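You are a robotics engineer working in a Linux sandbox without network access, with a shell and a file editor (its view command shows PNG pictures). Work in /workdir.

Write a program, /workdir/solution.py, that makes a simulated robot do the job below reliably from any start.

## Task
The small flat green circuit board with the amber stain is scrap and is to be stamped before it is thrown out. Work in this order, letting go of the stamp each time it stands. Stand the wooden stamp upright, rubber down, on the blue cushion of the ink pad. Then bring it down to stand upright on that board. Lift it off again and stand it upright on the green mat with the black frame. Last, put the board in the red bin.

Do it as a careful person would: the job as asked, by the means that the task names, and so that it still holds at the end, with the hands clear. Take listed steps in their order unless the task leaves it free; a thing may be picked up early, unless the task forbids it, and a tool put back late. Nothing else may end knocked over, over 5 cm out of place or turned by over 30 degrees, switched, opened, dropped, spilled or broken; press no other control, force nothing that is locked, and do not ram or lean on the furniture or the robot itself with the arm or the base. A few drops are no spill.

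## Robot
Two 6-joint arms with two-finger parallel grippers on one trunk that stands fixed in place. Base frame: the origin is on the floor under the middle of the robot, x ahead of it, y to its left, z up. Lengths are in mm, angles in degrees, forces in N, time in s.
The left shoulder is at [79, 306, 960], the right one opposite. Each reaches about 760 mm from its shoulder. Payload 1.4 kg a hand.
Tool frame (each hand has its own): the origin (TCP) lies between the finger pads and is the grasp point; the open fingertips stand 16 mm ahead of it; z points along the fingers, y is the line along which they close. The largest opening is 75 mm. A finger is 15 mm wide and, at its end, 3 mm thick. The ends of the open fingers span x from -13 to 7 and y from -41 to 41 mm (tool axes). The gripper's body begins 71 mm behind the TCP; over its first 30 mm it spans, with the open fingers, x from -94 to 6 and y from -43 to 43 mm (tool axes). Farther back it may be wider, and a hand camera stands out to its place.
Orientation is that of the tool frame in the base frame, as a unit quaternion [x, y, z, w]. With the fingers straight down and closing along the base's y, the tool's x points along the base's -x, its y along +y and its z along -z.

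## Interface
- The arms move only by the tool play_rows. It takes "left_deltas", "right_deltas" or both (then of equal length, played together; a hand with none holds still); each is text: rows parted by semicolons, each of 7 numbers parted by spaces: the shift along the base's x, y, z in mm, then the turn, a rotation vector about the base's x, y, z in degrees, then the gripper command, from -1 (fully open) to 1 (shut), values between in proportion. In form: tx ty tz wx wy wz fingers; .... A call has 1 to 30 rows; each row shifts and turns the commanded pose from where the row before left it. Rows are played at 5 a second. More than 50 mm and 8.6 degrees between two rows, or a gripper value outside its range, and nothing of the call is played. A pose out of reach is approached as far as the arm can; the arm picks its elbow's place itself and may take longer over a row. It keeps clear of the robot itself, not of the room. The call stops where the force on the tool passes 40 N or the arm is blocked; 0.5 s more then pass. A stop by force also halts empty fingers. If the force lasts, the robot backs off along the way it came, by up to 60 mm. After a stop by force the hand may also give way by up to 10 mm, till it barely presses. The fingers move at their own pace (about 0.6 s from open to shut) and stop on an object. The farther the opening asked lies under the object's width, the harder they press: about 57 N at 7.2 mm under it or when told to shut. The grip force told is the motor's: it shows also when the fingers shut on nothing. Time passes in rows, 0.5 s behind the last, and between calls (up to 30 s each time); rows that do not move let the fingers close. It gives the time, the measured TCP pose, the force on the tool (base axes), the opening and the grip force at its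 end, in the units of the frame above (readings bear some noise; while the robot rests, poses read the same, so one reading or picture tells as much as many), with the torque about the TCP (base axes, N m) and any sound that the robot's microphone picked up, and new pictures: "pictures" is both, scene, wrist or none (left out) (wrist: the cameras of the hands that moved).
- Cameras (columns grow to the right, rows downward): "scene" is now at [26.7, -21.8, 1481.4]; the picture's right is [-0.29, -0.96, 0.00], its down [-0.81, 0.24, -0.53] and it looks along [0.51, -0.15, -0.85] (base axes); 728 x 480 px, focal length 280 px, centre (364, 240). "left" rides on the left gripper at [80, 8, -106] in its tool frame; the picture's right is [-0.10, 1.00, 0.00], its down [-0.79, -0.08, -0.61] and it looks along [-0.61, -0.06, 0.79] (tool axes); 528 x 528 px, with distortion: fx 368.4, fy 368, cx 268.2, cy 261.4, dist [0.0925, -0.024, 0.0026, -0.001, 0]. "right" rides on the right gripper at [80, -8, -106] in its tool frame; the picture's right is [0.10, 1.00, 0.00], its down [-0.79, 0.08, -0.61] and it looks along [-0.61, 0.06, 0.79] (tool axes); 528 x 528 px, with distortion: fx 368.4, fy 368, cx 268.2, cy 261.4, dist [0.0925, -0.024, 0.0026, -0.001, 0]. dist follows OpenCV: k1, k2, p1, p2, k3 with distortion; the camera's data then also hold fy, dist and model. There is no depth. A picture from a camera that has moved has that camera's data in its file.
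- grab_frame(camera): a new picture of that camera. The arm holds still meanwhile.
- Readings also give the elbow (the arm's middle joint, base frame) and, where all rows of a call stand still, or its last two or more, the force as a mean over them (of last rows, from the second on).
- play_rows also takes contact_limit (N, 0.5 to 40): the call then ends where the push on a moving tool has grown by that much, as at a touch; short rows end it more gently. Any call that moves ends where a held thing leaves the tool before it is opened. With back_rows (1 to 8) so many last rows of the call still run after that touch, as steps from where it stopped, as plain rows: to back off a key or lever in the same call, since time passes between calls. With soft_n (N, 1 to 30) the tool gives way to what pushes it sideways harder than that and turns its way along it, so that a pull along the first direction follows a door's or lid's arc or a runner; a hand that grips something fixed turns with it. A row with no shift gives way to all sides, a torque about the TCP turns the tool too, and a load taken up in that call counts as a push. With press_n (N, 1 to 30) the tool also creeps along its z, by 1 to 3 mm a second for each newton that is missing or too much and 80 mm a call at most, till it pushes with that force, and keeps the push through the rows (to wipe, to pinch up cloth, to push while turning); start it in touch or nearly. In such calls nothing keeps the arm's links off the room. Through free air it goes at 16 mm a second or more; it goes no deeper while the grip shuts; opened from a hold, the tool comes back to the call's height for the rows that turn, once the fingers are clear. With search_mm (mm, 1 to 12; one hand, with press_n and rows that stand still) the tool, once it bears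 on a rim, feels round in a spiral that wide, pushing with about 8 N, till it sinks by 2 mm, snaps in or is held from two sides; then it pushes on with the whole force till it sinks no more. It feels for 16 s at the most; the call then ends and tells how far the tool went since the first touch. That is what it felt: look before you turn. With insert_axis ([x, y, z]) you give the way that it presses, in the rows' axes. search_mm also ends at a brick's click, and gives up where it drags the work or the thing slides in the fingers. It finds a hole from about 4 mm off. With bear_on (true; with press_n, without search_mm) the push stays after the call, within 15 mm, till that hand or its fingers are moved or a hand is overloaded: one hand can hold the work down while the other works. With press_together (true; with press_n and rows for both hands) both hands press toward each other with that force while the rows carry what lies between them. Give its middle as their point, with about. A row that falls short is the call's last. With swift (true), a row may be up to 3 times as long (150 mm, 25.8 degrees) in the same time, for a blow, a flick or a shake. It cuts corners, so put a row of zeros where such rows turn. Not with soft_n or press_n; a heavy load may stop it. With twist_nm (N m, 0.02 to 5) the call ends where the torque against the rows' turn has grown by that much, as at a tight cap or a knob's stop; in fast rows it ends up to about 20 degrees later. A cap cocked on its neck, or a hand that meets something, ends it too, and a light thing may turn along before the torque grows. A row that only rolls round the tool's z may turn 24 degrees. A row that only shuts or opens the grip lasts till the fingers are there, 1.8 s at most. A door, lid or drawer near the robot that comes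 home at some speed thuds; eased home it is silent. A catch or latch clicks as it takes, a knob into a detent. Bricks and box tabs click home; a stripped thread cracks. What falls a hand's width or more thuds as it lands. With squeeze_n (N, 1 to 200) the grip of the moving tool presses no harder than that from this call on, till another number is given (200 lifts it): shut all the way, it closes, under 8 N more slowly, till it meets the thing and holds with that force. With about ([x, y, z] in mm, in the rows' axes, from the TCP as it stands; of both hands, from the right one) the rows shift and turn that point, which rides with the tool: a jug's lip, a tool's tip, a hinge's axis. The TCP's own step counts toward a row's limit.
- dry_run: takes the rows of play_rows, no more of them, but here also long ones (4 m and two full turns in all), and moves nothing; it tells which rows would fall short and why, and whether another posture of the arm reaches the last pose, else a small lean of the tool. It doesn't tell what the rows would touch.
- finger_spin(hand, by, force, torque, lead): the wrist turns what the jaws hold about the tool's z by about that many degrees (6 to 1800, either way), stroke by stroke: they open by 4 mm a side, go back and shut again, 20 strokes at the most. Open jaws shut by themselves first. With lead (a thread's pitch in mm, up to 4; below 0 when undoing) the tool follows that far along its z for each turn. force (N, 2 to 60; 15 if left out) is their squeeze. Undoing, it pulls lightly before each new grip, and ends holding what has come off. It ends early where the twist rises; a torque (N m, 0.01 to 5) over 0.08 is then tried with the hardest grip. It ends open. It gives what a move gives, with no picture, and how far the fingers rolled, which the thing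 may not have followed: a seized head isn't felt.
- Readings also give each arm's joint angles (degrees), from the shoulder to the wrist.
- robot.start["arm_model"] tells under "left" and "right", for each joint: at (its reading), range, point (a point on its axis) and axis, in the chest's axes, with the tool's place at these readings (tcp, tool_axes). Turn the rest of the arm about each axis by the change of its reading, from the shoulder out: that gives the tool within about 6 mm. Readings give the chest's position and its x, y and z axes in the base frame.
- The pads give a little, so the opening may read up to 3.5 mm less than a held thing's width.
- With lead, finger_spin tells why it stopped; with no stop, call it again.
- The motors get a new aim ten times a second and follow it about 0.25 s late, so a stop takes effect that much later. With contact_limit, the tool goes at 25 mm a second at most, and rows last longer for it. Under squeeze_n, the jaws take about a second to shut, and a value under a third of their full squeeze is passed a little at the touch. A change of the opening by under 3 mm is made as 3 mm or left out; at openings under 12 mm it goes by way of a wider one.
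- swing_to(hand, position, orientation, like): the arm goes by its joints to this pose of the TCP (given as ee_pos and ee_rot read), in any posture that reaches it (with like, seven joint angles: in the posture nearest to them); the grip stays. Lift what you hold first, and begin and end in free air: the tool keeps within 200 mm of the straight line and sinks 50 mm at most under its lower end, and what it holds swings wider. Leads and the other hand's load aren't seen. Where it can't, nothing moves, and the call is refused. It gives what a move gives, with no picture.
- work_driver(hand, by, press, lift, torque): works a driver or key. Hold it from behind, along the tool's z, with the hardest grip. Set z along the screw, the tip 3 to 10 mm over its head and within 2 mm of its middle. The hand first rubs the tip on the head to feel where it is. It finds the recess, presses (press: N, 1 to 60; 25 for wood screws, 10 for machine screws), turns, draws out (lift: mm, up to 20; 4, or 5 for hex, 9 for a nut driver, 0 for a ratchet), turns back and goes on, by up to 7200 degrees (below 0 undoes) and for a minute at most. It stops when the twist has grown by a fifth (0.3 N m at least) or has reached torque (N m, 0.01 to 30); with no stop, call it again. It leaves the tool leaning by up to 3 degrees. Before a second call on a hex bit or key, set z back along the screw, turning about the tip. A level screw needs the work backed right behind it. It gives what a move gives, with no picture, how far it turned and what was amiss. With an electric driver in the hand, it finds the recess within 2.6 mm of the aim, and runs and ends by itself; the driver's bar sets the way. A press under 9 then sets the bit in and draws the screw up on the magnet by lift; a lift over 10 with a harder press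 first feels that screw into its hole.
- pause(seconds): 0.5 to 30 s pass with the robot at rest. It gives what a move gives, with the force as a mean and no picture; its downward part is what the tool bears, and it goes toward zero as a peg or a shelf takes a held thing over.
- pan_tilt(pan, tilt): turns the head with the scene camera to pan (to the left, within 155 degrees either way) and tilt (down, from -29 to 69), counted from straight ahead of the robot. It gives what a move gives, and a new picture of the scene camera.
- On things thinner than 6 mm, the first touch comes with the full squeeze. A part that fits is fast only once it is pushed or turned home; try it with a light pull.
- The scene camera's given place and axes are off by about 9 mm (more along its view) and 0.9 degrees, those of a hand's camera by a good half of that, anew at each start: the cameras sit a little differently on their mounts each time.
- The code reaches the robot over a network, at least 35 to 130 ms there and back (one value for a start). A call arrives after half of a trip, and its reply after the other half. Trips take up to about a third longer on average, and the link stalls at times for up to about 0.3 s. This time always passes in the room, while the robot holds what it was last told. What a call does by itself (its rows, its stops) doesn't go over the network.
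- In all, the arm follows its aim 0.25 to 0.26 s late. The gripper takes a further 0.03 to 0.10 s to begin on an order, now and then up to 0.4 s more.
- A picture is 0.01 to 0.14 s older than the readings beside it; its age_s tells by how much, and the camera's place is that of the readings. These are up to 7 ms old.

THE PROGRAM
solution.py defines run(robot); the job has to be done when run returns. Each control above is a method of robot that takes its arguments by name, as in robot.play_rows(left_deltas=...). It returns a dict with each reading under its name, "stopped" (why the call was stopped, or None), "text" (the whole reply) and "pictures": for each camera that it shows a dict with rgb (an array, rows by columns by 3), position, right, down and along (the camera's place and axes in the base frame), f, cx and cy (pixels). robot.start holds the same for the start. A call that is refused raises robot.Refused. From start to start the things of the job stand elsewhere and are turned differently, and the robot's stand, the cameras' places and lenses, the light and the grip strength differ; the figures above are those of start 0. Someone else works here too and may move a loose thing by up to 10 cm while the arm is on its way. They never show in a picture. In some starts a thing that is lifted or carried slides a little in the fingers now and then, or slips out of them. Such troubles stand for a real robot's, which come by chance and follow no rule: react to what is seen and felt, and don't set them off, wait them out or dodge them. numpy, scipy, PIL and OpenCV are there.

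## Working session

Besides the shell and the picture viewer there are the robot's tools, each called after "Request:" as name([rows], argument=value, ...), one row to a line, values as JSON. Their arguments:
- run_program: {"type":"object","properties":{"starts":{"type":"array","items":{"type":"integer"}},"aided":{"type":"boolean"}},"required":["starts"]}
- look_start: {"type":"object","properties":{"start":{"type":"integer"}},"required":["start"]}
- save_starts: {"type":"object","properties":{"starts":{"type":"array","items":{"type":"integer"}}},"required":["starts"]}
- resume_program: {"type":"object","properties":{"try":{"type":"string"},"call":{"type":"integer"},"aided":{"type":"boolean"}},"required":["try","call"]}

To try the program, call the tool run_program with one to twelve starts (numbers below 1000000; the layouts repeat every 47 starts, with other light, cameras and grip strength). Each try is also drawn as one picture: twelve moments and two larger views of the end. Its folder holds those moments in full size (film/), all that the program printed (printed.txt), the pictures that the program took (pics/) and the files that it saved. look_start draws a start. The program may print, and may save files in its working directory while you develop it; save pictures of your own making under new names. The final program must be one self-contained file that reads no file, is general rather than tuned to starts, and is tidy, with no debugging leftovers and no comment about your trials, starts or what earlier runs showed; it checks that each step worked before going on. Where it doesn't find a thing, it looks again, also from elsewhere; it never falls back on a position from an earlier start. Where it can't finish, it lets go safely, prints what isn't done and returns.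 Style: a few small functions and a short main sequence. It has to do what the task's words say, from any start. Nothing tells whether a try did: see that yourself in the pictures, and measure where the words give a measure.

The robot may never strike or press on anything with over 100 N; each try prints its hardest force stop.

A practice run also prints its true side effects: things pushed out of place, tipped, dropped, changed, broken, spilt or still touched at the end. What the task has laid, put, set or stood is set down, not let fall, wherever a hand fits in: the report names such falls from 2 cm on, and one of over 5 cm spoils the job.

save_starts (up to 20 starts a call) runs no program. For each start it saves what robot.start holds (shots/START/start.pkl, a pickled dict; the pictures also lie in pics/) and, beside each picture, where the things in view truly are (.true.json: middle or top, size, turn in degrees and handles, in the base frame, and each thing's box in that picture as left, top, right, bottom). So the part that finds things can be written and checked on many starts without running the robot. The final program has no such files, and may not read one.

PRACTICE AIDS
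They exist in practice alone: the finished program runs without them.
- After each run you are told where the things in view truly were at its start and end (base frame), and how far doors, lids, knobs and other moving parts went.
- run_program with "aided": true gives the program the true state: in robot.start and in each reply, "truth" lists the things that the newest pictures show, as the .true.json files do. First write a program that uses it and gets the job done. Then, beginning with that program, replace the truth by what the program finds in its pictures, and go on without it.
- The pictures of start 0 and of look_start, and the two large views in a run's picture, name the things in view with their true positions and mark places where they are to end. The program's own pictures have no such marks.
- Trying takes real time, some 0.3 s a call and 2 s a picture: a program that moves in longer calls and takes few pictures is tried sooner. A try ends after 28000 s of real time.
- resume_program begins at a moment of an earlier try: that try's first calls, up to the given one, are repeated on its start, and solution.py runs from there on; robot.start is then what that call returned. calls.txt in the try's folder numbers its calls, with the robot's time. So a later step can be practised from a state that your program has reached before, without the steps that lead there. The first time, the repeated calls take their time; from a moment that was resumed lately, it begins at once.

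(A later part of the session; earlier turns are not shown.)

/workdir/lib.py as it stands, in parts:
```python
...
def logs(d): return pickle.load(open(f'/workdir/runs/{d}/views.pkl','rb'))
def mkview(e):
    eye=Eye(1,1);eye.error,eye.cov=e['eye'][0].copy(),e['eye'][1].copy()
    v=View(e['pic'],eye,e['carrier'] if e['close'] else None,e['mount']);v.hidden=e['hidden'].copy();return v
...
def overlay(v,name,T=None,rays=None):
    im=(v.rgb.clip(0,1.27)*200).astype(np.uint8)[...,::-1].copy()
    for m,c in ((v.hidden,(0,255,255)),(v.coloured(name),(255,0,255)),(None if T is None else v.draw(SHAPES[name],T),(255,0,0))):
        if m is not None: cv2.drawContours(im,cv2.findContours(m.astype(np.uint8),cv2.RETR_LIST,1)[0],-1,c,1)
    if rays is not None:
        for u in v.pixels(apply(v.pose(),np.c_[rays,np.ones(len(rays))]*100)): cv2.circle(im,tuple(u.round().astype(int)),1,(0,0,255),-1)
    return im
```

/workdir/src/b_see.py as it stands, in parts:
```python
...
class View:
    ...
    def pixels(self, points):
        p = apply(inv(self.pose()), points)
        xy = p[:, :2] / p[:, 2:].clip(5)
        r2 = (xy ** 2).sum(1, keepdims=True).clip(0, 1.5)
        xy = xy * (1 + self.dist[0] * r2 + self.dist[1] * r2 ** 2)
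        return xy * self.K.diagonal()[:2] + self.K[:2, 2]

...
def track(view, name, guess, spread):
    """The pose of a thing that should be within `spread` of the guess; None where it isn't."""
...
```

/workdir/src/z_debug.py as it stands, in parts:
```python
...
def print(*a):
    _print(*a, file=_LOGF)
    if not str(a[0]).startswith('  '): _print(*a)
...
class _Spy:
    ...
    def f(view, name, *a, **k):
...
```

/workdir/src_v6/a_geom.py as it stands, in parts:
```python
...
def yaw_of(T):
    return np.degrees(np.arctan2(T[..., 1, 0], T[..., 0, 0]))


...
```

```bash
cd /workdir; cat src/d_stamp.py src/e_board.py src/f_run.py
```

```text
# ---------------------------------------------------------------- the stamp

BACK_OFF = shift(z=-80)
LIFT = shift(z=24)


def spare(name, places):
    """How far the rubber stays inside a thing's surface, for stamp poses in that thing's frame."""
    return (SURFACES[name][:2] - abs(apply(places, RUBBER)[..., :2])).min((-1, -2))


def places_on(name):
    """Upright poses of the stamp in a thing's frame, and the risk of missing its surface with each."""
    length, width, height = SURFACES[name]
    x, y, yaw = grid((-0.4, 0, 0.4), (-0.5, -0.25, 0, 0.25, 0.5), range(0, 360, 10))
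    places = shift(x * length, y * width, height) @ turn(z=yaw)
    room = spare(name, places)
    return places[room > 7], (risk(room, 9) + np.hypot(x, y) / 4)[room > 7]


def reach_risk(arm, ground, tools):
    """The risk of reaching the stamp with these tool poses: coming in along the fingers, and lifting it."""
    ease = np.min([arm.ease(T) for T in (tools, tools @ BACK_OFF, LIFT @ tools)], 0)
    room = np.min([ground.clearance(tools @ shift(z=back), GRIPPER) for back in (0, -40, -80)], 0)
    return risk(ease, 4) + risk(room, 8)


def plan_stamp(job, name):
    """The arm, and the grip on the knob, with which the stamp is best taken and stood on the target."""
    ground, stamp, target = job.ground, job.things['stamp'], job.things[name]
    ground.stamp = None
    spin, tilt, shallow = grid(range(0, 360, 15), (*range(0, 71, 5), 73), (0, 1))
    if toppled(stamp):
        spin, tilt, shallow = grid((-97, -90, -83, 83, 90, 97), range(-70, 76, 5), (1,))
    grips = KNOB @ aim(spin, tilt) @ shift(3 - 4 * shallow, 0, 2 - 7 * shallow)
    awkward = abs(tilt) / 400 + 0.15 * shallow + risk(apply(stamp @ grips, GRIPPER)[..., 2].min(-1) - BENCH, 4)
    places, misses = places_on(name)
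    misses = misses + abs(wrap(yaw_of(target @ places) - yaw_of(stamp))) / 2000
    best = (8.0, None, None)
    for arm in job.arms:
        taking = reach_risk(arm, ground, stamp @ grips) + job.staleness(stamp @ grips) + awkward
        for i in np.argsort(taking):
            if taking[i] < best[0]:
                cost = taking[i] + (reach_risk(arm, ground, target @ places @ grips[i]) + misses).min()
                best = min(best, (cost, arm, grips[i]), key=lambda plan: plan[0])
    cost, arm, grip = best
    if arm is None:
        raise Trouble(f'no grip takes the stamp to the {name}')
    ground.stamp = stamp
    job.tried.append(stamp @ grip)
    return arm, grip


def stamp_in_hand(arm, held):
    """The stamp's pose in the tool frame, as the hand's camera shows it: it may have slid since it was gripped."""
    if not 15 < arm.width() < 40:
        arm.way_back = []
        raise Trouble('the stamp is not in the hand')
    seen = track(arm.look(at_load=True), 'stamp', arm.pose() @ held, (3.5, 3.5, 3.5, 7, 7, 9))
    held = held if seen is None else inv(arm.pose()) @ seen
    arm.load = apply(held, np.vstack([RUBBER, box((-30, 30), (-15, 15), (17,)), box((-9, 9), (-9, 9), (62,))]))
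    return held


def take_stamp(job, arm, grip):
    """Closes in on the knob by sight, grips it and lifts the stamp. Gives its pose in the tool frame."""
    stamp = job.things['stamp']
    goal, arm.opening = stamp @ grip, OPEN
    arm.travel(goal @ BACK_OFF, job.ground)
    for back, leeway in ((-40, 50), (0, 25), (0, 15), (0, 15)):
        seen = track(arm.look(), 'stamp', stamp, (30, 30, 8, 4, 4, 8))
        if not agree(seen, stamp, leeway, 20):
            raise Trouble('the stamp is not where it was')
        goal, stamp = shift(*(seen @ KNOB - stamp @ KNOB)[:3, 3]) @ goal, seen
        if norm(step(arm.pose(), goal)[:3]) < 2.5:
            break
        (arm.move if back else arm.settle)(goal @ shift(z=back))
    # The head's camera and the arm disagree about all things much as they do about the stamp.
    disagreement = shift(*(stamp - job.things['stamp'])[:2, 3])
    job.things = {name: disagreement @ T for name, T in job.things.items()}
    held = inv(arm.pose()) @ stamp
    arm.grip(0)
    arm.way_back, job.ground.stamp = [arm.command, arm.command @ BACK_OFF], None
    arm.move(LIFT @ goal, 12)
    return stamp_in_hand(arm, held)


def set_stamp(job, arm, name, held):
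    """Brings the stamp over the target, sets it down by feel, lets go and backs off."""
    places, misses = places_on(name)

    def tools(target):
        place = places[(reach_risk(arm, job.ground, target @ places @ inv(held)) + misses).argmin()]
        return shift(z=(35, 20, 0)) @ place @ inv(held)

    for _ in range(3):  # planned anew where the stamp has slid on the way
        if name == 'mat':  # so far out the arm sags, and its camera rides too low to measure anything flat
            _, over, down = shift(z=8) @ job.things[name] @ tools(job.things[name])
            arm.travel(shift(z=15) @ over @ shift(z=-15), job.ground)
        else:
            _, over, down = job.approach(arm, name, tools)
        arm.settle(over)
        place, before, held = down @ held, held, stamp_in_hand(arm, held)
        if norm(step(before, held)) < 8:
            break
    arm.touch_down(place @ inv(held))
    arm.relax()
    arm.grip(OPEN)
    job.ground.stamp = arm.pose() @ held
    arm.move(arm.pose() @ BACK_OFF)


def stands_on(job, name):
    """Whether the head's camera shows the stamp upright on the named thing."""
    job.survey('stamp', name)
    stamp = job.things['stamp']
    return lean_of(stamp) < 15 and spare(name, inv(job.things[name]) @ stamp) > -3


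def stand_stamp(job, name):
    """Takes the stamp from wherever it is and stands it on the named thing."""
    job.survey('stamp', name)
    if name == 'mat' and toppled(job.things['stamp']):  # no grip on a toppled stamp reaches that far
        stand_stamp(job, 'board')
    arm, grip = plan_stamp(job, name)
    if not arm.calibrated:
        job.calibrate(arm)
    set_stamp(job, arm, name, take_stamp(job, arm, grip))
    if not stands_on(job, name):
        raise Trouble(f'the stamp does not stand upright on the {name}')


def leave_stamp(job):
    """Makes sure that the stamp is still on the mat."""
    if not stands_on(job, 'mat'):
        stand_stamp(job, 'mat')
# ---------------------------------------------------------------- the board

BOARD = box(range(-80, 81, 20), range(-50, 51, 25), (2.4,))
INSET = 16  # the grip lies this far inside both edges of a corner
FAR = 120  # from farther behind the bench's edge, the board is first slid only part of the way
PITCH = 20  # the hand points down by this much to pick the board up
TIPS = shift(-3, 0, -16)  # from a spot between the fingertips to the TCP
# The board is larger than the bin's floor. It goes in aslant, low corner first, into a corner at the bin's front (-1)
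# or back (1): distance from the end wall and from the side wall, pitch and roll; on entering, and when seated.
SLANTS = {-1: ((24, 22, 20, 25), (3, 0, 16, 18.5)), 1: ((32, 22, 14.5, 31), (13, 0, 11.5, 24))}


def board_grips():
    """Ways to pinch a corner, as the corner's signs, the heading of the fingers and the hand's roll."""
    return [((sx, sy), np.degrees(np.arctan2(-sy * np.sin(a), -sx * np.cos(a))), roll)
            for sx, sy, a, roll in product((-1, 1), (-1, 1), np.radians(range(-10, 101, 10)), (-90, 90))]


def grip_spot(grip):
    """The pinched spot in the board's frame, its x along the fingers."""
    (sx, sy), heading, _ = grip
    return shift(sx * (80 - INSET), sy * (50 - INSET), 3.2) @ turn(z=heading)


def scoop_poses(grip):
    """Tool poses in the board's frame: before the corner, with a finger under it, and with it raised and pinched."""
    spot, hand = grip_spot(grip), aim(0, 90 - PITCH) @ turn(z=grip[2])
    length = apply(inv(spot), BOARD)[:, 0].max()
    return spot @ shift([-45, 11, 11], 0, [18, 16, length * np.sin(np.radians(PITCH)) + 8]) @ hand


def held_board(grip):
    """The pinched board's pose in the tool frame."""
    return inv(grip_spot(grip) @ aim(0, 90) @ turn(z=grip[2]))


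def bin_poses(corner, end):
    """Poses of a board held by this corner, in the bin's frame: over the bin, entered, and seated."""
    flip = -end * corner[0]
    side = -flip * corner[1]
    poses = [shift(end * (75.5 - dx), side * (47 - dy), 3) @ turn(y=end * pitch) @ turn(x=-side * roll)
             @ turn(z=90 - 90 * flip) @ shift(80 * corner[0], 50 * corner[1], -2.4)
             for dx, dy, pitch, roll in SLANTS[end]]
    return np.array([shift(z=60) @ poses[0], *poses])


def bin_risk(job, arm, frame, corner, held):
    """The risk of putting the board in, toward either end of the bin."""
    tools = frame @ np.array([bin_poses(corner, end) for end in SLANTS]) @ inv(held)
    ease = np.minimum(arm.ease(tools).min(1), arm.ease(tools[:, -1] @ shift(z=-30)))
    return risk(ease, 5) + risk(job.ground.clearance(tools, GRIPPER).min(1) + 25, 8)


def scoop_risk(job, arm, boards, grip):
    """The risk of picking the board up with this grip, for each of the board's poses."""
    tools = boards[:, None] @ scoop_poses(grip)
    points = apply(tools[:, 1], HAND)
    gap = job.ground.edge - np.where(points[..., 2] < BENCH + 5, points[..., 0], 0).max(-1)
    room = job.ground.clearance(tools, GRIPPER).min(1)
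    return risk(arm.ease(tools).min(1), 5) + risk(gap - 3, 4) + risk(room, 8) + job.staleness(tools[:, 1])


def plan_board(job, arm, board, slack):
    """The grip for picking the board up where it lies, or else (None, where to slide it to gain more than `slack`)."""
    edge = job.ground.edge
    x, dy, dyaw = grid(range(26, 48, 4), range(-150, 151, 30), range(-60, 61, 10))
    goals = shift(edge + x, board[1, 3] + dy, BENCH) @ turn(z=yaw_of(board) + dyaw)
    sweep = np.array([nudged(board, np.outer(step(board, goal), (0.3, 0.6, 1))) for goal in goals])
    bumps = np.mean([job.ground.clearance(sweep, [point]) < -9 for point in BOARD], (0, 2))
    slide = (risk(x - 20.0, 4) + abs(dy) / 600 + abs(dyaw) / 200 + 3 * bumps ** 0.5 + 10 * bumps
             + risk(0.5 * distance(goals, board) + 3 - abs(dyaw), 4))
    boards, grips = np.array([board, *goals]), board_grips()
    costs = np.array([scoop_risk(job, arm, boards, grip)
                      + bin_risk(job, arm, job.things['bin'], grip[0], held_board(grip)).min()
                      for grip in grips])
    best = (costs[:, 1:].min(0) + slide).argmin()
    if costs[:, 0].min() < min(costs[:, 1 + best].min() + slide[best] + slack, 1.5):
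        return grips[costs[:, 0].argmin()], None
    if costs[:, 1 + best].min() > 2:
        raise Trouble('no grip takes the board to the bin')
    return None, goals[best]


def plan_slide(job, board, goal):
    """The arm, and its hand's pose in the board's frame, for sliding the board with both fingertips."""
    x, y, azimuth, tilt = grid((-25, 0, 25), (-15, 0, 15), range(-90, 91, 10), range(10, 36, 5))
    hands = shift(x, y, 4) @ aim(azimuth - yaw_of(board), tilt) @ TIPS
    tools = nudged(board, np.outer(step(board, goal), np.linspace(0, 1, 5)))[:, None] @ hands
    on_board = ((80, 50) - abs(apply(hands, FINGERS[:4])[..., :2])).min((1, 2))
    on_bench = apply(tools, FINGERS[:4])[..., 0].min((0, 2)) - job.ground.edge
    cost = (risk(on_board, 4) + risk(on_bench - 5, 6) + risk(job.ground.clearance(tools, GRIPPER).min(0), 8)
            + tilt / 150 + np.hypot(x, y) / 80)
    costs = np.array([cost + risk(arm.ease(np.array([*tools, shift(z=45) @ tools[0]])).min(0), 5)
                      + 0.2 * (arm.name == 'left') for arm in job.arms])
    side, best = np.unravel_index(costs.argmin(), costs.shape)
    return job.arms[side], hands[best]


def slide_board(job, board, goal):
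    """Presses both fingertips on the board and draws it to the goal. Gives the board's pose after that."""
    arm, hand = plan_slide(job, board, goal)
    job.park(but=arm)
    arm.travel(shift(z=45) @ board @ hand, job.ground)
    arm.settle(shift(z=30) @ board @ hand)
    seen = find(arm.look(), 'board', board)
    if not agree(seen, board, 35):
        raise Trouble('the board is not where it was')
    if distance(seen, board) > 12:
        arm.settle(shift(z=25) @ seen @ hand)
    arm.touch_down(seen @ hand, 9)
    start = arm.pose()
    goal = shift(max(0, (seen - board)[0, 3]), (seen - board)[1, 3]) @ goal @ inv(seen) @ start
    for _ in range(6):
        miss = step(arm.pose(), goal) * (1, 1, 0, 0, 0, 1)
        if norm(miss[:2]) > 6 or abs(miss[0]) > 3:
            arm.follow(arm.line(nudged(arm.command, miss)), 14)
    arm.relax()
    moved = arm.pose() @ inv(start) @ board
    arm.move(shift(z=45) @ arm.pose())
    return shift(*moved[:2, 3], BENCH) @ turn(z=yaw_of(moved))


def measure_edge(job, arm):
    """Finds the board with the hand's camera and, once it lies near, the bench's edge in the same view."""
    for board, view in islice(job.sightings(arm, 'board'), 3):
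        edges = front_edge(view, job.ground.edge + np.arange(-55, 75, 0.7), board[1, 3] + np.arange(-170, 170, 2))
        if len(edges) >= 8:
            job.ground.edge = np.median(edges)
        if len(edges) >= 8 or board[0, 3] > job.ground.edge + FAR:
            return


def bring_to_edge(job, arm):
    """Slides the board till a corner juts out over the bench's edge. Gives the grip for that corner."""
    for slack in (0.3, 0.3, 0.4, 0.6, 0.9, 1.5):
        measure_edge(job, arm)
        board = job.things['board']
        grip, goal = plan_board(job, arm, board, slack)
        if grip is not None:
            return grip
        caution = 30 * (board[0, 3] > job.ground.edge + FAR)
        job.things['board'] = slide_board(job, board, shift(x=caution) @ goal)
    raise Trouble('the board does not come to the edge')


def board_in_hand(view, arm, held, gap):
    """The board's pose in the tool frame as the head's camera shows it: it may have slid between the pads.

    `gap` is the shift from where the head's camera shows things nearby to where the arm finds them.
    """
    seen = track(view, 'board', inv(gap) @ arm.pose() @ held, (25, 25, 5, 3, 3, 20))
    if seen is None or arm.width() > 8:
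        raise Trouble('the board is not in the hand')
    slid = step(np.eye(4), inv(arm.pose()) @ gap @ seen @ inv(held))
    beyond_noise = max(0, 1 - 4 / norm(slid[[0, 2]]))
    held = shift(*slid[:3] * (1, 0, 1) * beyond_noise) @ turn(y=slid[4]) @ held
    arm.load = apply(held, BOARD)
    return held


def scoop_board(job, arm, grip):
    """Brings a finger under the jutting corner, raises the corner to the slant of the hand and pinches it."""
    before, tools = job.things['board'], scoop_poses(grip)
    job.tried.append(before @ tools[1])
    _, front, under, raised = job.approach(arm, 'board', lambda _: np.array([shift(z=45) @ tools[0], *tools]))
    board = front @ inv(tools[0])
    job.ground.edge += board[0, 3] - before[0, 3]
    arm.settle(front)
    seen = track(job.head_view(), 'board', board, (25, 25, 0.5, 0.2, 0.2, 8))
    if not agree(board, before, 50, 15) or not agree(seen, board, 45, 15):
        raise Trouble('the board is not where it was')
    way = [arm.command]
    arm.settle(under, 12)
    way.append(arm.command)
    rise = arm.line(nudged(arm.eye.read(raised), arm.bias))[20::20]
    arm.play(rise, np.linspace(OPEN, 0, len(rise)))
    arm.grip(0)
    arm.way_back = [arm.command, *way[::-1]]
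    arm.move(shift(z=45) @ raised, 15)
    return board_in_hand(job.head_view(), arm, held_board(grip), shift(*(board - seen)[:2, 3]))


def seat_board(job, arm, corner, held):
    """Brings the board over the bin by sight, lowers it by feel, slides it home, lets go and backs out."""
    def tools(frame):
        return bin_poses(corner, list(SLANTS)[bin_risk(job, arm, frame, corner, held).argmin()]) @ inv(held)

    over, entered, seated = job.approach(arm, 'bin', tools)
    arm.settle(shift(z=-20) @ over)
    height = arm.touch_down(entered, 5)
    arm.move(shift(z=height + 7) @ seated, 8)
    arm.touch_down(shift(z=height - 8) @ seated, 5)
    arm.relax()
    arm.grip(16)
    arm.move(arm.pose() @ shift(z=-60), 10)


def board_in_bin(job):
    """Whether the head's camera shows the board's green amid the red of the bin."""
    job.park()
    view = job.head_view()
    around = 'bin' in job.things and view.draw(SHAPES['bin'], job.things['bin'], 25)
    red, green = view.coloured('bin') & around, view.coloured('board') & around
    if red.sum() < 40:
        return False
    inside = solid('bin', red)[1] > 0
    return (green & inside).sum() > max(0.15 * inside.sum(), 0.4 * green.sum())


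def bin_board(job):
    """Gets the board off the bench by way of the bench's edge, and puts it in the bin."""
    arm = job.arms[1]
    if board_in_bin(job):
        return
    job.survey('board', 'bin')
    if not arm.calibrated:
        job.calibrate(arm)
    next(job.sightings(arm, 'bin'))
    grip = bring_to_edge(job, arm)
    held = scoop_board(job, arm, grip)
    seat_board(job, arm, grip[0], held)
    if not board_in_bin(job):
        raise Trouble('the board is not in the bin')


# ---------------------------------------------------------------- the job

def attempt(job, action, *args):
    """Tries a step a few times, with empty hands and a new look each time. Tells whether it was done."""
    job.tried = []
    for _ in range(5):
        try:
            action(job, *args)
            return True
        except Exception as trouble:
            print(f'Setback: {trouble}.')
            job.let_go()
    return False


def run(robot):
    job = Job(robot)
    steps = [(f'stand the stamp on the {name}', stand_stamp, name) for name in ('cushion', 'board', 'mat')]
    steps += [('put the board in the bin', bin_board), ('leave the stamp on the mat', leave_stamp)]
    attempt(job, Job.align)
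    while steps and attempt(job, *steps[0][1:]):
        steps.pop(0)
    attempt(job, Job.park)
    print('Not done: ' + '; '.join(step[0] for step in steps) + '.' if steps else 'Done.')
```

```bash
cd /workdir; cat src/z_debug.py; cat t_band.py; cat lib.py; cat t_sum.py; cat ed.py
```

```text
# ======================================================================== DEBUG TAIL
import sys, pickle, traceback, time, os
np.set_printoptions(precision=1, suppress=True, linewidth=220)
NM = {'mat': 'cleaning jig', 'board': 'freshly soldered board', 'cushion': 'ink pad', 'bin': 'red reject bin', 'stamp': 'rubber stamp'}
DBG = {'truth': {}, 'n': 0, 'views': [], 'log': []}
_vi = View.__init__
def _vinit(s, picture, *a):
    _vi(s, picture, *a); s.pic = picture
View.__init__ = _vinit
_LOGF = open('log.txt', 'w', buffering=1)
_print = print
def print(*a):
    _print(*a, file=_LOGF)
    if not str(a[0]).startswith('  '): _print(*a)
def _tr(name):
    t = DBG['truth'].get(NM[name] + ('_top' if name == 'cushion' else ''))
    return t
class _Spy:
    def __init__(s, r):
        s.r, s.start, s.Refused = r, r.start, r.Refused
    def __getattr__(s, k):
        def call(**kw):
            r = getattr(s.r, k)(**kw); DBG['n'] += 1; DBG['t'] = r.get('t', DBG.get('t'))
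            for t in r.get('truth') or []: DBG['truth'][t['name'] + ('_top' if 'top' in t else '')] = t
            ex = [x for x in r['text'].split('\n') if not x.startswith(('left_', 'right_', 'chest', 'head', 't:', 'truth', 'left joints', 'right joints', 'stopped in'))]
            if k != 'grab_frame' and (ex or r['stopped']) and ex != ['every row is in reach']: print('  #', DBG['n'], k, r['stopped'], ' | '.join(ex)[:260])
            if k == 'play_rows':
                n = next(iter(kw))[:-7]; T = shift(*r[n + '_ee_pos']); T[:3, :3] = Rotation.from_quat(r[n + '_ee_rot']).as_matrix()
                print('   >', DBG['n'], sys._getframe(2).f_code.co_name, sys._getframe(3).f_code.co_name, sys._getframe(4).f_code.co_name, T[:3, 3], 'lag', step(sys._getframe(1).f_locals['commands'][-1], T), 'F', np.array(r[n + '_force']), 'w', r[n + '_grip_width'])
                f = sys._getframe(1); names = []
                while f: names.append(f.f_code.co_name); f = f.f_back
                if ('seat_board' in names and 'approach' not in names or 'scoop_board' in names) and _tr('board'): print('   *', [(_tr(k)['centre'], _tr(k)['yaw'], _tr(k)['tilt'], _tr(k)['foot_top_z']) for k in ('board', 'bin') if _tr(k)])
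            return r
        return call
def _wrap(fn, kind):
    def f(view, name, *a, **k):
        DBG['ov'] = 0; e0 = (view.eye.error.copy(), view.eye.cov.copy())
        T = fn(view, name, *a, **k); t = _tr(name)
        DBG['views'].append((DBG['n'], kind, name, view.rgb.clip(0, 1.27).__mul__(200).astype(np.uint8), view.hidden.copy(), view.coloured(name), None if T is None else view.draw(SHAPES[name], T)))
        DBG['log'].append(dict(n=DBG['n'], kind=kind, name=name, args=a, pic=view.pic, carrier=view.carrier, mount=view.mount, close=view.close, hidden=view.hidden.copy(), eye=e0, T=T, truth={k: _tr(k) for k in NM}))
        if view.close or T is None or kind == 'track' or name == 'stamp':
            s = '' if T is None else f"{T[:3, 3]} yaw {yaw_of(T):.0f} lean {lean_of(T):.1f}"
            if T is not None and t:
                c = apply(T, [[3.5 * (name == 'bin'), 0, 39 * (name == 'stamp')]])[0]
                s += f" err {c[:2] - t.get('top', t.get('centre'))[:2]} {wrap(yaw_of(T) - t['yaw'], 360 if name == 'bin' else 180):.0f} true z {t.get('foot_top_z', [0])[0]} tilt {t.get('tilt')}"
            print(f"  {DBG['n']} {kind} {name} {'hand' if view.close else 'head'} ov {DBG['ov']:.2f} {s}", view.eye.error if view.close and name != 'stamp' else '')
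        return T
    return f
find, track = _wrap(find, 'find'), _wrap(track, 'track')
def _pose(k):
    t = _tr(k); return shift(*t.get('top', t.get('centre'))[:2], BENCH) @ turn(z=t['yaw'])
_ov = overlap
def overlap(*a):
    DBG['ov'] = _ov(*a); return DBG['ov']
_cs = stands_on
def stands_on(job, name):
    r = _cs(job, name)
    print('  stands', name, 'spare', spare(name, inv(job.things[name]) @ job.things['stamp']).round(1))
    if _tr(name) and _tr('stamp'): print('  TRUE', name, 'spare', spare(name, inv(_pose(name)) @ _pose('stamp')).round(), 'tilt', _tr('stamp')['tilt'])
    return r
_td = Arm.touch_down
def touch_down(s, goal, *a):
    h = _td(s, goal, *a); print('  goal', sys._getframe(1).f_code.co_name, goal[:3, 3], 'touched at', h); return h
Arm.touch_down = touch_down
_ps = plan_stamp
def plan_stamp(job, name):
    arm, grip = _ps(job, name); print('  plan', name, arm.name, 'tilt', round(180 - lean_of(grip)), round((inv(grip) @ KNOB)[2, 3])); return arm, grip
_pb = plan_board
def plan_board(job, arm, board, slack):
    grip, goal = _pb(job, arm, board, slack); print('  board plan', grip, 'inside', round(board[0, 3] - job.ground.edge), 'edge', round(job.ground.edge), goal is not None and step(board, goal)); return grip, goal
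_bh = board_in_hand
def board_in_hand(view, arm, held, gap):
    h = _bh(view, arm, held, gap); print('  in hand', step(held, h)); return h
_bb = board_in_bin
def board_in_bin(job):
    r = _bb(job); print('  in bin', r); return r
_lg = Job.let_go
def let_go(job):
    if not isinstance(sys.exc_info()[1], Trouble): print(traceback.format_exc()[-700:])
    _lg(job)
Job.let_go = let_go
_run = run
def run(robot):
    try: _run(_Spy(robot))
    except Trouble as e: print('TROUBLE', e)
    except Exception: print(traceback.format_exc()[-500:])
    os.makedirs('dbg', exist_ok=True)
    for k, (n, kind, name, rgb, hid, col, model) in enumerate(DBG['views']):
        im = rgb[..., ::-1].copy()
        for m, c in ((hid, (0, 255, 255)), (col, (255, 0, 255)), (model, (255, 0, 0))):
            if m is not None: cv2.drawContours(im, cv2.findContours(m.astype(np.uint8), cv2.RETR_LIST, 1)[0], -1, c, 1)
        cv2.imwrite(f'dbg/{n:03d}_{name}{k}{"_scene" * (im.shape[0] != 528)}.jpg', im)
    pickle.dump(DBG['log'], open('views.pkl', 'wb'))
    print('end t', DBG['t'], 'calls', DBG['n'], 'cpu', round(time.process_time()))
from lib import *
import lib
_o=outline;keep={}
def outline(view,name,mask):
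    r=_o(view,name,mask);keep['r']=r[1];return r
_f=fit
def fit(*a,**k):
    r=_f(*a,**k);keep.setdefault('f',[]).append(r);return r
lib.outline=outline;lib.fit=fit;ims=[]
L={e['n']:e for e in logs(sys.argv[1]) if e['close'] and e['name']=='stamp'}
for n in map(int,sys.argv[2:]):
    keep.clear();e=L[n];v=mkview(e);T=track(v,'stamp',*e['args'])
    print(n,None if T is None else T[:3,3],e['args'][0][:3,3],lean_of(e['args'][0]),[(f[0][:3,3],round(f[1],1)) for f in keep['f']],v.last)
    ims.append(overlay(v,'stamp',min(keep['f'],key=lambda f:f[1])[0],keep['r']))
cv2.imwrite('/tmp/m.png',np.hstack(ims))
import sys,pickle,json,time,glob
exec(''.join(open(f'/workdir/src/{f}.py').read() for f in ('a_geom','b_see','c_arm','d_stamp','e_board')))
np.set_printoptions(precision=1,suppress=True,linewidth=200)
def logs(d): return pickle.load(open(f'/workdir/runs/{d}/views.pkl','rb'))
def mkview(e):
    eye=Eye(1,1);eye.error,eye.cov=e['eye'][0].copy(),e['eye'][1].copy()
    v=View(e['pic'],eye,e['carrier'] if e['close'] else None,e['mount']);v.hidden=e['hidden'].copy();return v
def tpose(t,k):
    return shift(*t.get('top',t.get('centre'))[:2],t['foot_top_z'][0] if k=='stamp' else BENCH)@turn(z=t['yaw'])@shift(x=-3.5*(k=='bin'))
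def overlay(v,name,T=None,rays=None):
    im=(v.rgb.clip(0,1.27)*200).astype(np.uint8)[...,::-1].copy()
    for m,c in ((v.hidden,(0,255,255)),(v.coloured(name),(255,0,255)),(None if T is None else v.draw(SHAPES[name],T),(255,0,0))):
        if m is not None: cv2.drawContours(im,cv2.findContours(m.astype(np.uint8),cv2.RETR_LIST,1)[0],-1,c,1)
    if rays is not None:
        for u in v.pixels(apply(v.pose(),np.c_[rays,np.ones(len(rays))]*100)): cv2.circle(im,tuple(u.round().astype(int)),1,(0,0,255),-1)
    return im
import sys,os,re
for d in sorted(os.listdir('runs')):
    if not any(d.startswith(p) for p in sys.argv[1:]): continue
    L=open(f'runs/{d}/log.txt').read().split('\n');o=[]
    for i,l in enumerate(L):
        w=l.split()
        if l.startswith('  goal'): o.append({'set_stamp':'t','slide_board':'S','seat_board':'h'}.get(w[1],'t')+'%+.0f'%float(w[-1]))
        if l.startswith('  stands'): o.append(w[1][0]+'%.0f'%float(w[-1]))
        if l.startswith('  TRUE'): o[-1]+='/%.0f'%float(w[3])+('' if w[-1]=='0' else '!tilt'+w[-1])
        if l.startswith('Setback'): o.append('<%s @%s>'%(l[9:40],next(x.split()[0 if x[2]!=' ' else 1] for x in L[i::-1] if re.match(r' +>? ?\d+ ',x))))
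        if l.startswith('  #'): o.append('#'+l[4:90])
        if l.startswith(('Not done','Trace')): o.append(l[:40])
    print(d,' '.join(o))
def sub(f, a, b):
    s=open(f).read(); assert s.count(a)==1, (f,a,s.count(a)); open(f,'w').write(s.replace(a,b))
def between(f, a, b, new):
    s=open(f).read(); i=s.index(a); j=s.index(b,i); open(f,'w').write(s[:i]+new+s[j:])
A,B,C,D,Eb,F,Z=[f'/workdir/src/{n}.py' for n in ('a_geom','b_see','c_arm','d_stamp','e_board','f_run','z_debug')]
```

```bash
cd /workdir; sed -i 's/,v.last)/)/' t_band.py; grep -n -B12 -A6 "Setback" runs/036_start118/log.txt | cut -c1-220; ls runs | tail -14
```

```text
99-  TRUE board spare 34.0 tilt 0
100-  101 find stamp head ov 0.48 [ 397.3 -117.9  882.8] yaw 154 lean 1.7 err [ 5.8 -2.9] -0 true z 890.0 tilt 0 
101-  101 track stamp head ov 0.69 [ 393.3 -117.4  888.9] yaw 153 lean 0.1 err [ 2.3 -1.5] -1 true z 890.0 tilt 0 
102-  plan mat right tilt 60 -2
103-   > 103 follow travel take_stamp [ 373.8 -194.5  989.2] lag [-5.3 -9.3  0.5 -0.6  0.8 -3.1] F [-2.5  1.6 -2.1] w 75.0
104-   > 104 follow travel take_stamp [ 377.2 -187.1  987. ] lag [-1.9 -1.9 -1.7 -0.5  0.  -0.5] F [-2.2  0.8 -1.4] w 75.0
105-  105 track stamp hand ov 0.93 [ 391.9 -111.4  892.5] yaw 153 lean 1.0 err [1.4 4.2] -1 true z 890.0 tilt 0 
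106-   > 106 follow move take_stamp [ 385.8 -144.6  977.3] lag [ 0.1  1.2  5.   0.5 -0.7  0. ] F [-1.4 -0.9  0.9] w 75.0
107-  107 track stamp hand ov 0.90 [ 389.5 -113.   891.5] yaw 152 lean 0.9 err [-1.   2.7] -2 true z 890.0 tilt 0 
108-   > 108 follow move settle [ 391.9 -112.7  956.7] lag [ 1.5  0.5  5.2  0.4 -0.7  0.2] F [ 0.4 -0.4  1.4] w 75.0
109-   > 109 follow move settle [ 390.6 -113.4  950.3] lag [ 1.6  0.2  3.6  0.3 -0.6  0.3] F [-1.5 -1.2  0.6] w 75.0
110-  110 track stamp hand ov 0.31  
111:Setback: the stamp is not where it was.
112-   > 111 grip let_go let_go [ 189.9  529.8 1077.4] lag [-0.1 -0.2 -0.8  0.   0.1 -0.2] F [-0.5 -1.2  0.2] w 74.8
113-   > 112 grip let_go let_go [ 390.6 -113.3  950.1] lag [ 1.6  0.3  3.4  0.3 -0.6  0.3] F [-1.1 -0.5  0.2] w 75.0
114-   > 113 follow let_go let_go [ 381.2 -164.7  985.4] lag [ 0.3  0.6 -5.6 -0.3  1.1  0.2] F [ 0.1  0.9 -2.1] w 75.0
115-   > 115 follow travel park [ 196.5 -521.5 1078.2] lag [ 6.5  8.5 -2.4  0.2 -1.1  3.4] F [-0.8  4.5 -4.7] w 75.0
116-   > 116 follow travel park [ 191.9 -528.3 1079.4] lag [ 1.9  1.7 -1.2  0.2 -0.4  0.7] F [-0.7  2.5 -3.8] w 75.0
117-  117 find stamp head ov 0.50 [ 397.1 -118.5  883. ] yaw 152 lean 1.3 err [ 5.6 -3.2] -2 true z 890.0 tilt 0 
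035_start107
035_start108
036_start109
036_start110
036_start111
036_start112
036_start113
036_start114
036_start115
036_start116
036_start117
036_start118
036_start119
036_start120
```

```bash
cd /workdir; python3 t_band.py 036_start118 107 110
```

```text
107 [ 389.5 -113.   891.5] [ 391.9 -111.4  892.5] 0.955105600410342 [(array([ 389.5, -113. ,  891.5]), np.float64(80.7)), (array([ 377.8, -160.6,  903.2]), np.float64(114.5)), (array([ 389.5, -113. ,  891.5]), np.float64(80.7)), (array([ 371.4, -191.5,  913.9]), np.float64(112.3))]
110 None [ 389.5 -113.   891.5] 0.8540404609608437 [(array([ 387.4, -122. ,  892.2]), np.float64(112.6)), (array([ 364.7, -161.3,  912.4]), np.float64(69.7)), (array([ 362.2, -168.6,  917.1]), np.float64(84.1)), (array([ 364.7, -161.3,  912.4]), np.float64(69.7))]
```

View /tmp/m.png

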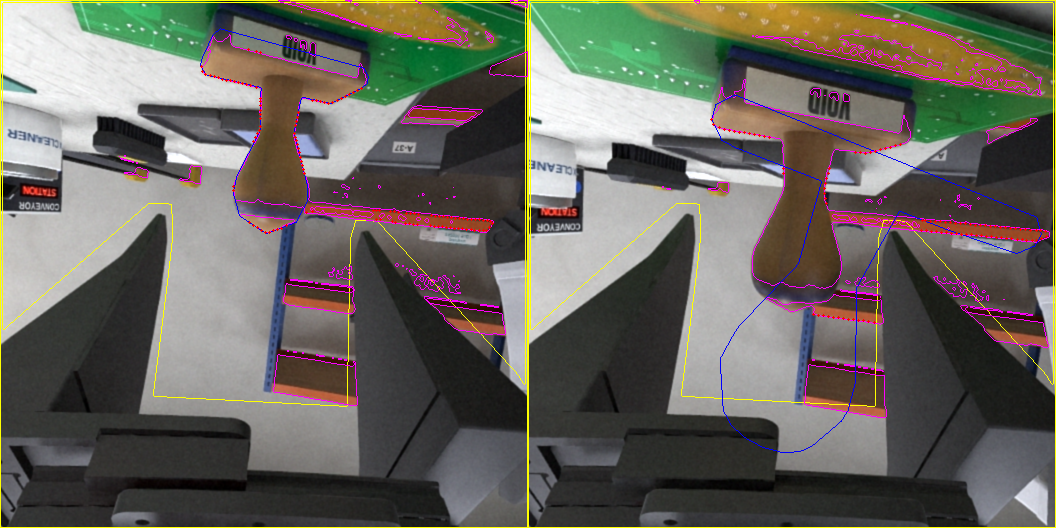

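```bash
cd /workdir; cat t_band2.py; grep -n -B14 -A3 "Setback" runs/036_start120/log.txt | cut -c1-220 | tail -22; grep -n -B6 -A3 "Setback" runs/036_start119/log.txt | cut -c1-320; ls runs/036_start120/dbg | grep -E "^(19|20)"
```

```text
from lib import *
R=[]
for d in sorted(glob.glob('runs/035*'))[int(sys.argv[1])::2]:
    L=logs(d[5:])
    for e in L:
        if e['name']=='stamp' and e['close'] and e['kind']=='track':
            v=mkview(e);T=track(v,'stamp',*e['args'])
            if T is None or e['T'] is None: print(d,e['n'],'old',e['T'] is not None,'new',T is not None);continue
            s=step(e['T'],T);t=e['truth']['stamp']
            R.append(abs(s))
            if norm(s[:3])>.1:
                c=lambda T:np.r_[apply(T,[[0,0,39]])[0]-t['centre'],wrap(yaw_of(T)-t['yaw'],180),lean_of(T)]
                print(d[5:],e['n'],e['args'][1][0],'old',c(e['T']),'new',c(T),t['tilt'])
print(len(R),np.percentile(R,(50,90),axis=0))
146-   > 144 grip let_go let_go [ 189.1  529.2 1077.2] lag [-0.9 -0.8 -0.2 -0.   0.2 -0.2] F [-0.2 -0.7 -0.5] w 74.9
147-   > 145 grip let_go let_go [ 472.7 -199.5  923.7] lag [-0.7  0.3 -4.9 -0.4  0.5 -0.1] F [-2.5 -0.3 -2.2] w 74.9
148-   > 146 follow let_go let_go [ 466.3 -205.7  997.1] lag [-0.8  0.8 -5.8 -0.5  0.8 -0.3] F [-2.7 -0.4 -2.9] w 74.9
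--
192-   > 192 follow travel sightings [ 300.9 -244.5 1008.5] lag [ 1.1 -0.5 -4.6 -0.  -0.2 -0.3] F [ 1.3 -1.1  0.1] w 74.9
193-  193 find board hand ov 0.99 [ 363.  -232.8  885. ] yaw 5 lean 0.0 err [ 5.  -3.8] 2 true z 885.0 tilt 0 [-2.1 -6.8  0.2  6.8]
194-  board plan ((-1, 1), np.float64(-40.0), -90) inside 40 edge 323 False
195-   > 195 follow travel approach [ 298.6 -178.3  942.5] lag [-1.2 -0.2 -1.9  0.2  0.6 -0.3] F [ 0.3 -2.5 -0.6] w 74.9
196-   * [([358.0, -229.0, 887.0], 3.0, 0, [885.0, 890.0]), ([468.0, -402.0, 907.0], 164.0, 0, [885.0, 929.0])]
197-  196 find board hand ov 0.98 [ 387.8 -229.5  885. ] yaw 8 lean 0.0 err [29.8 -0.5] 5 true z 885.0 tilt 0 [ -1.9  -5.1   6.  -11.6]
198-   > 198 follow travel approach [ 281.3 -178.6  958.7] lag [-0.5  1.6 -4.2  0.3 -0.2 -0.2] F [ 1.7  3.1 -1.4] w 74.9
199-   * [([358.0, -229.0, 887.0], 3.0, 0, [885.0, 890.0]), ([468.0, -402.0, 907.0], 164.0, 0, [885.0, 929.0])]
200-  199 track board hand ov 0.99 [ 387.9 -227.5  883.8] yaw 7 lean 0.5 err [29.9  1.5] 4 true z 885.0 tilt 0 [ -1.9  -5.1   6.  -11.6]
201-   > 200 follow move settle [ 282.8 -175.5  918.1] lag [ 0.4  2.2  0.4  0.4 -0.5  0. ] F [-1.4 -0.7  2.2] w 74.9
202-   * [([358.0, -229.0, 887.0], 3.0, 0, [885.0, 890.0]), ([468.0, -402.0, 907.0], 164.0, 0, [885.0, 929.0])]
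203-   > 201 follow move settle [ 282.1 -177.   918. ] lag [ 0.1  2.8  0.7  0.1 -0.6  0.4] F [-0.6  1.3  1.3] w 74.9
204-   * [([358.0, -229.0, 887.0], 3.0, 0, [885.0, 890.0]), ([468.0, -402.0, 907.0], 164.0, 0, [885.0, 929.0])]
205-  202 track board head ov 0.55  
206:Setback: the board is not where it was.
207-   > 203 grip let_go let_go [ 189.3  529.5 1077.1] lag [-0.7 -0.5 -0.3 -0.   0.2 -0.2] F [-0.4  0.6 -0.2] w 74.9
208-   > 204 grip let_go let_go [ 282.1 -177.2  917.9] lag [ 0.1  2.6  0.6  0.1 -0.7  0.2] F [0.  0.4 1. ] w 74.9
209-   > 205 follow let_go let_go [ 239.5 -139.3  941.9] lag [ 0.5 -0.9  0.6 -0.2 -0.4  0.3] F [ 0.6 -1.8  1.3] w 74.9
172-  170 track board hand ov 0.95 [347.2  27.5 883.4] yaw 133 lean 0.4 err [-13.8   2.5] -2 true z 885.0 tilt 0 [ 1.9  3.  -2.5  5.5]
173-   > 171 follow move settle [236.3  64.6 906.9] lag [ 0.5  0.4  7.1  0.6 -0.8  0.3] F [1.3 0.6 0.6] w 74.9
174-   * [([361.0, 25.0, 887.0], -45.0, 0, [885.0, 890.0]), ([494.0, -217.0, 907.0], -52.0, 0, [885.0, 929.0])]
175-  # 172 play_rows None right hand out of reach, approached as far as the arm can: row 1 (row 1: the arm would meet the robot's body; short by 4.0 mm and 1.0 degrees)
176-   > 172 follow move settle [235.8  63.2 901.8] lag [ 0.5 -0.6  8.3  0.2 -0.9  0.3] F [ 1.4 -5.3  0.8] w 74.9
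177-   * [([361.0, 25.0, 887.0], -45.0, 0, [885.0, 890.0]), ([494.0, -217.0, 907.0], -52.0, 0, [885.0, 929.0])]
178:Setback: the right arm stopped: out of reach.
179-   > 173 grip let_go let_go [ 190.8  530.1 1079. ] lag [ 0.8  0.1 -0.2 -0.  -0.   0.1] F [-0.7 -0.4 -0.7] w 74.9
180-   > 174 grip let_go let_go [235.8  63.3 901.8] lag [0.  0.1 0.  0.1 0.1 0.1] F [ 1.4 -4.   0.3] w 74.9
181-  # 175 play_rows None right hand out of reach, approached as far as the arm can: row 6 (row 6: the arm would meet the robot's body; short by 6.0 mm and 2.0 degrees)
193_board93.jpg
196_board94.jpg
199_board95.jpg
202_board96_scene.jpg
```

```bash
cd /workdir; cat > t_tmp.py <<'E'
from lib import *
import lib
_f=fit;keep=[]
def fit(*a,**k):
    r=_f(*a,**k);keep.append(r);return r
lib.fit=fit
e=[e for e in logs('036_start120') if e['n']==202][0]
v=mkview(e);T=track(v,'board',*e['args'])
print([(f[0][:3,3],yaw_of(f[0]).round(),round(f[1],1)) for f in keep])
T=min(keep,key=lambda f:f[1])[0]
im=overlay(v,'board',T)
u=v.pixels(T[None,:3,3])[0].astype(int)
cv2.imwrite('/tmp/m.png',cv2.resize(im[u[1]-70:u[1]+70,u[0]-100:u[0]+100],None,fx=5,fy=5,interpolation=cv2.INTER_NEAREST))
E
python3 t_tmp.py; sed -n 181,215p runs/036_start119/log.txt | cut -c1-250
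```

```text
[(array([ 368.6, -233.1,  883.7]), np.float64(5.0), np.float64(11.5)), (array([ 368.6, -233.1,  883.7]), np.float64(5.0), np.float64(11.5)), (array([ 413.5, -229. ,  883.7]), np.float64(5.0), np.float64(35.3)), (array([ 368.6, -233.1,  883.7]), np.float64(5.0), np.float64(11.5))]
  # 175 play_rows None right hand out of reach, approached as far as the arm can: row 6 (row 6: the arm would meet the robot's body; short by 6.0 mm and 2.0 degrees)
   > 175 follow let_go let_go [210.6  77.9 912.5] lag [ 30.3 -40.2   4.4 -13.1  -0.5   0.2] F [ 2.9 -9.5  0.5] w 74.9
   > 177 follow travel park [ 204.9 -523.9 1069.3] lag [14.9  6.1 -5.2  1.1  2.   2.5] F [ 4.2 -2.   4.5] w 74.9
   > 178 follow travel park [ 189.5 -529.2 1070.6] lag [-0.5  0.8 -3.9  0.4  0.3  0.1] F [ 1.8 -1.8  2.1] w 74.9
  in bin False
  180 find stamp head ov 0.27 [703.6 -82.8 883.8] yaw 101 lean 1.2 err [6.9 3.9] 0 true z 888.0 tilt 0 
  180 track stamp head ov 0.71 [698.9 -82.6 887.9] yaw 101 lean 0.1 err [2.9 4.4] -0 true z 888.0 tilt 0 
   > 182 follow travel sightings [ 442.5 -221.4 1013.9] lag [-1.4 -1.4 -1.8 -0.1 -0.  -0.7] F [-4.9 -2.  -3. ] w 74.9
  183 find bin hand ov 0.99 [ 494.9 -208.5  885. ] yaw -51 lean 0.0 err [3.1 5.8] 1 true z 885.0 tilt 0 [ 1.1  4.  -0.9 -2.8]
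   > 185 follow travel sightings [ 398.3  -64.8 1015.8] lag [-1.8 -2.  -3.1  0.   0.4 -0.7] F [-2.9 -2.8 -1.2] w 74.9
  186 find board hand ov 0.99 [444.8 -10.3 885. ] yaw 162 lean 0.0 err [-1.2 13.7] 1 true z 885.0 tilt 0 [ 0.5  4.4 -0.3 -5.5]
  board plan None inside 128 edge 316 [-90.4   0.   -0.    0.    0.    0. ]
   > 188 follow travel slide_board [444.9 -11.2 956.7] lag [ 1.  -0.1  0.9  1.  -0.4  0.4] F [-6.3 -5.4 -2.7] w 74.9
   > 189 follow move settle [443.4 -11.5 939.9] lag [-0.5 -0.4 -0.9  0.2  0.2  0.1] F [-2.8 -2.1 -0.2] w 74.9
  190 find board hand ov 0.99 [444.9 -11.1 885. ] yaw 162 lean 0.0 err [-1.1 12.9] 1 true z 885.0 tilt 0 [ 0.5  4.7 -0.2 -4.4]
   > 191 follow move touch_down [442.7 -11.5 915.6] lag [-1.2  0.4 -4.1 -0.2  0.9  0.3] F [2.7 2.2 1.1] w 74.9
   > 192 follow move touch_down [442.6 -11.4 912.8] lag [-1.3  0.5  1.1  0.   0.6  0.3] F [4.7 2.8 3.9] w 74.9
   > 193 follow move touch_down [442.6 -11.3 912.4] lag [-1.3  0.6  4.7  0.1  0.4  0.3] F [5.2 2.6 5.3] w 74.9
   > 194 follow move touch_down [442.7 -11.7 912.2] lag [-1.2  0.2  8.5  0.3  0.2  0.3] F [3.7 3.4 6.6] w 74.9
  goal slide_board [443.9 -11.9 905.3] touched at 2.5036923089344327
   > 195 follow slide_board bring_to_edge [396.5  -2.9 913.4] lag [13.   9.   9.7  2.7 -2.4 -0.3] F [3.9 1.7 4.9] w 74.9
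   > 196 follow slide_board bring_to_edge [381.3  -9.1 913.1] lag [12.  11.6  9.4  3.  -2.3 -0.6] F [4.  2.6 4.7] w 74.9
   > 197 follow relax slide_board [381.9  -9.1 913.8] lag [ 0.6 -0.   0.7  0.3 -0.1  0. ] F [0.6 0.2 2. ] w 74.9
   > 198 follow move slide_board [381.6  -9.9 949.4] lag [-0.3 -0.8 -9.4 -0.7  0.7 -0. ] F [ 2.8  2.5 -1.1] w 74.9
   > 200 follow travel sightings [ 345.5  -40.  1016.5] lag [ 0.3 -0.  -9.1 -0.3  1.1  0. ] F [2.7 4.  0.5] w 74.9
  201 find board hand ov 0.99 [385.3  -8.  885. ] yaw 162 lean 0.0 err [-3.7 14. ] 0 true z 885.0 tilt 0 [ 0.7  4.5 -0.2 -4.1]
  board plan None inside 71 edge 314 [-32.9   0.    0.   -0.   -0.   -0. ]
   > 203 follow travel slide_board [383.5  -7.  954.5] lag [-2.   1.   0.1  0.7  0.1  0.3] F [-2.4 -1.8 -0.1] w 74.9
   > 204 follow move settle [384.3  -6.1 941.1] lag [-1.2  1.9  1.7  0.7  0.1  0.2] F [0.8 0.9 1.4] w 74.9
   > 205 follow move settle [383.6  -7.9 938.4] lag [-3.   1.8  0.5  0.9  0.4  0.4] F [-3.5 -2.6 -0.9] w 74.9
   > 206 follow move settle [385.5  -8.6 937.8] lag [-2.8  1.2 -1.   0.4  0.3  0.5] F [-4.7 -4.  -1.6] w 74.9
  207 find board hand ov 0.99 [387.3 -10.8 885. ] yaw 162 lean 0.1 err [-1.7 11.2] -0 true z 885.0 tilt 0 [ 2.8  3.1 -0.5 -2.7]
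   > 208 follow move touch_down [388.4  -9.6 918.5] lag [-1.9  2.9  1.2  0.3 -0.2  0.1] F [0.8 1.5 1.6] w 74.9
   > 209 follow move touch_down [389.4 -10.  912. ] lag [-0.9  2.5  2.7  0.4 -0.4  0.1] F [-0.3  0.7  1.3] w 74.9
   > 210 follow move touch_down [389.8 -10.1 911. ] lag [-0.5  2.4  5.7  0.6 -0.3  0.1] F [2.4 2.3 4.6] w 74.9
```

View /tmp/m.png

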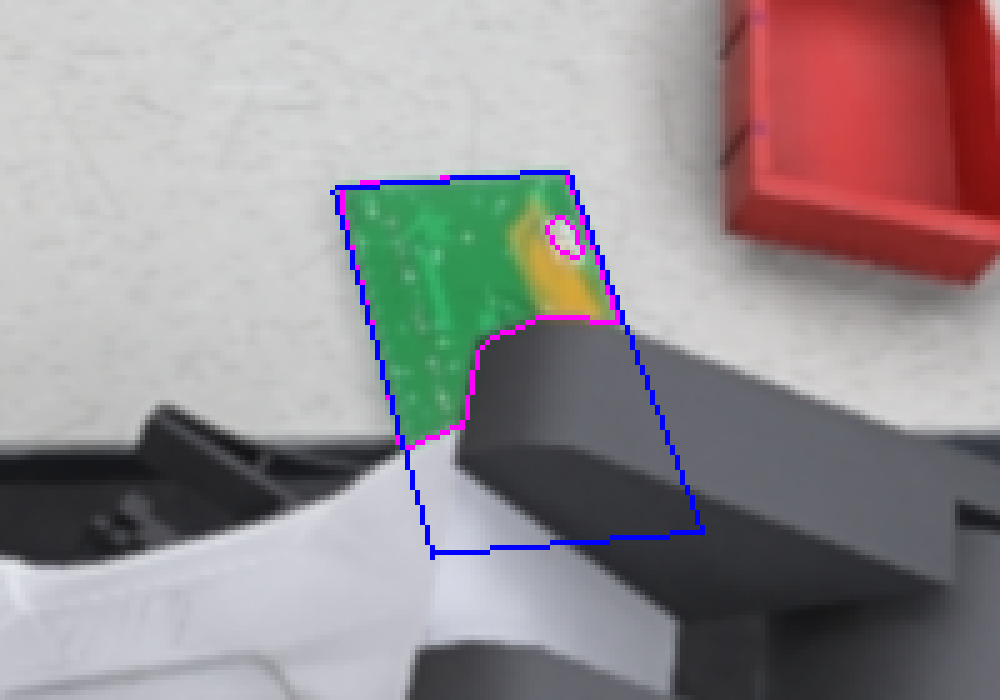

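```bash
cd /workdir; ls runs/036_start119 runs/036_start119/film; sed -n '170,182p' runs/036_start119/calls.txt | cut -c1-1500; grep -h "track board head" runs/03[3-6]*/log.txt | awk '{print $6}' | sort -n | head -20 | tr '\n' ' '
```

```text
runs/036_start119:
calls.txt
dbg
film
film.png
log.txt
pics
printed.txt
solution.py
views.pkl

runs/036_start119/film:
00_0s.png
01_20s.png
02_50s.png
03_75s.png
04_109s.png
05_133s.png
06_185s.png
07_202s.png
08_269s.png
09_317s.png
10_398s.png
11_399s.png
170 249.9 s grab_frame
171 251.7 s play_rows
172 252.7 s play_rows
173 254.8 s play_rows
174 257.0 s play_rows
175 259.0 s play_rows
176 259.4 s dry_run
177 266.2 s play_rows
178 267.8 s play_rows
179 269.0 s pan_tilt
180 270.5 s pan_tilt
181 273.8 s dry_run
182 278.2 s play_rows
0.55 0.55 0.61 0.65 0.69 0.78 0.78 0.79 0.79 0.81 0.83 0.83 0.83 0.83 0.83 0.87 0.87 0.88 0.88 0.89 
```

```bash
cd /workdir; grep "track board head" runs/03[3-6]*/log.txt | awk '$7<0.75' | cut -c1-170; python3 -c "
import cv2,numpy as np
a=[cv2.imread(f'runs/036_start119/film/{n}.png') for n in ('07_202s','08_269s')]
print(a[0].shape);cv2.imwrite('/tmp/m.png',np.hstack(a))"; ls runs/036_start119/pics | tail -40 | tr '\n' ' '
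```

```text
runs/035_start105/log.txt:  155 track board head ov 0.65 [ 356.9 -133.1  886.2] yaw 12 lean 0.2 err [-0.1  1.9] -1 true z 885.0 tilt 0 
runs/036_start110/log.txt:  179 track board head ov 0.69 [ 362.  -149.1  884.6] yaw 63 lean 0.1 err [7.  9.9] 1 true z 885.0 tilt 0 
runs/036_start111/log.txt:  212 track board head ov 0.61 [ 367.7 -198.3  884.5] yaw 40 lean 0.1 err [ 7.7 -4.3] 1 true z 885.0 tilt 0 
runs/036_start120/log.txt:  202 track board head ov 0.55  
runs/036_start120/log.txt:  224 track board head ov 0.55 [ 369.7 -233.3  882.5] yaw 5 lean 0.9 err [11.7 -4.3] 2 true z 885.0 tilt 0 
(400, 640, 3)
180_right.json 180_right.png 191_right.json 191_right.png 194_right.json 194_right.png 197_right.json 197_right.png 208_scene.json 208_scene.png 209_scene.json 209_scene.png 212_right.json 212_right.png 215_right.json 215_right.png 220_right.json 220_right.png 232_right.json 232_right.png 238_right.json 238_right.png 251_right.json 251_right.png 255_right.json 255_right.png 258_right.json 258_right.png 263_scene.json 263_scene.png 271_scene.json 271_scene.png 274_right.json 274_right.png 277_right.json 277_right.png 296_scene.json 296_scene.png 297_scene.json 297_scene.png 
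```

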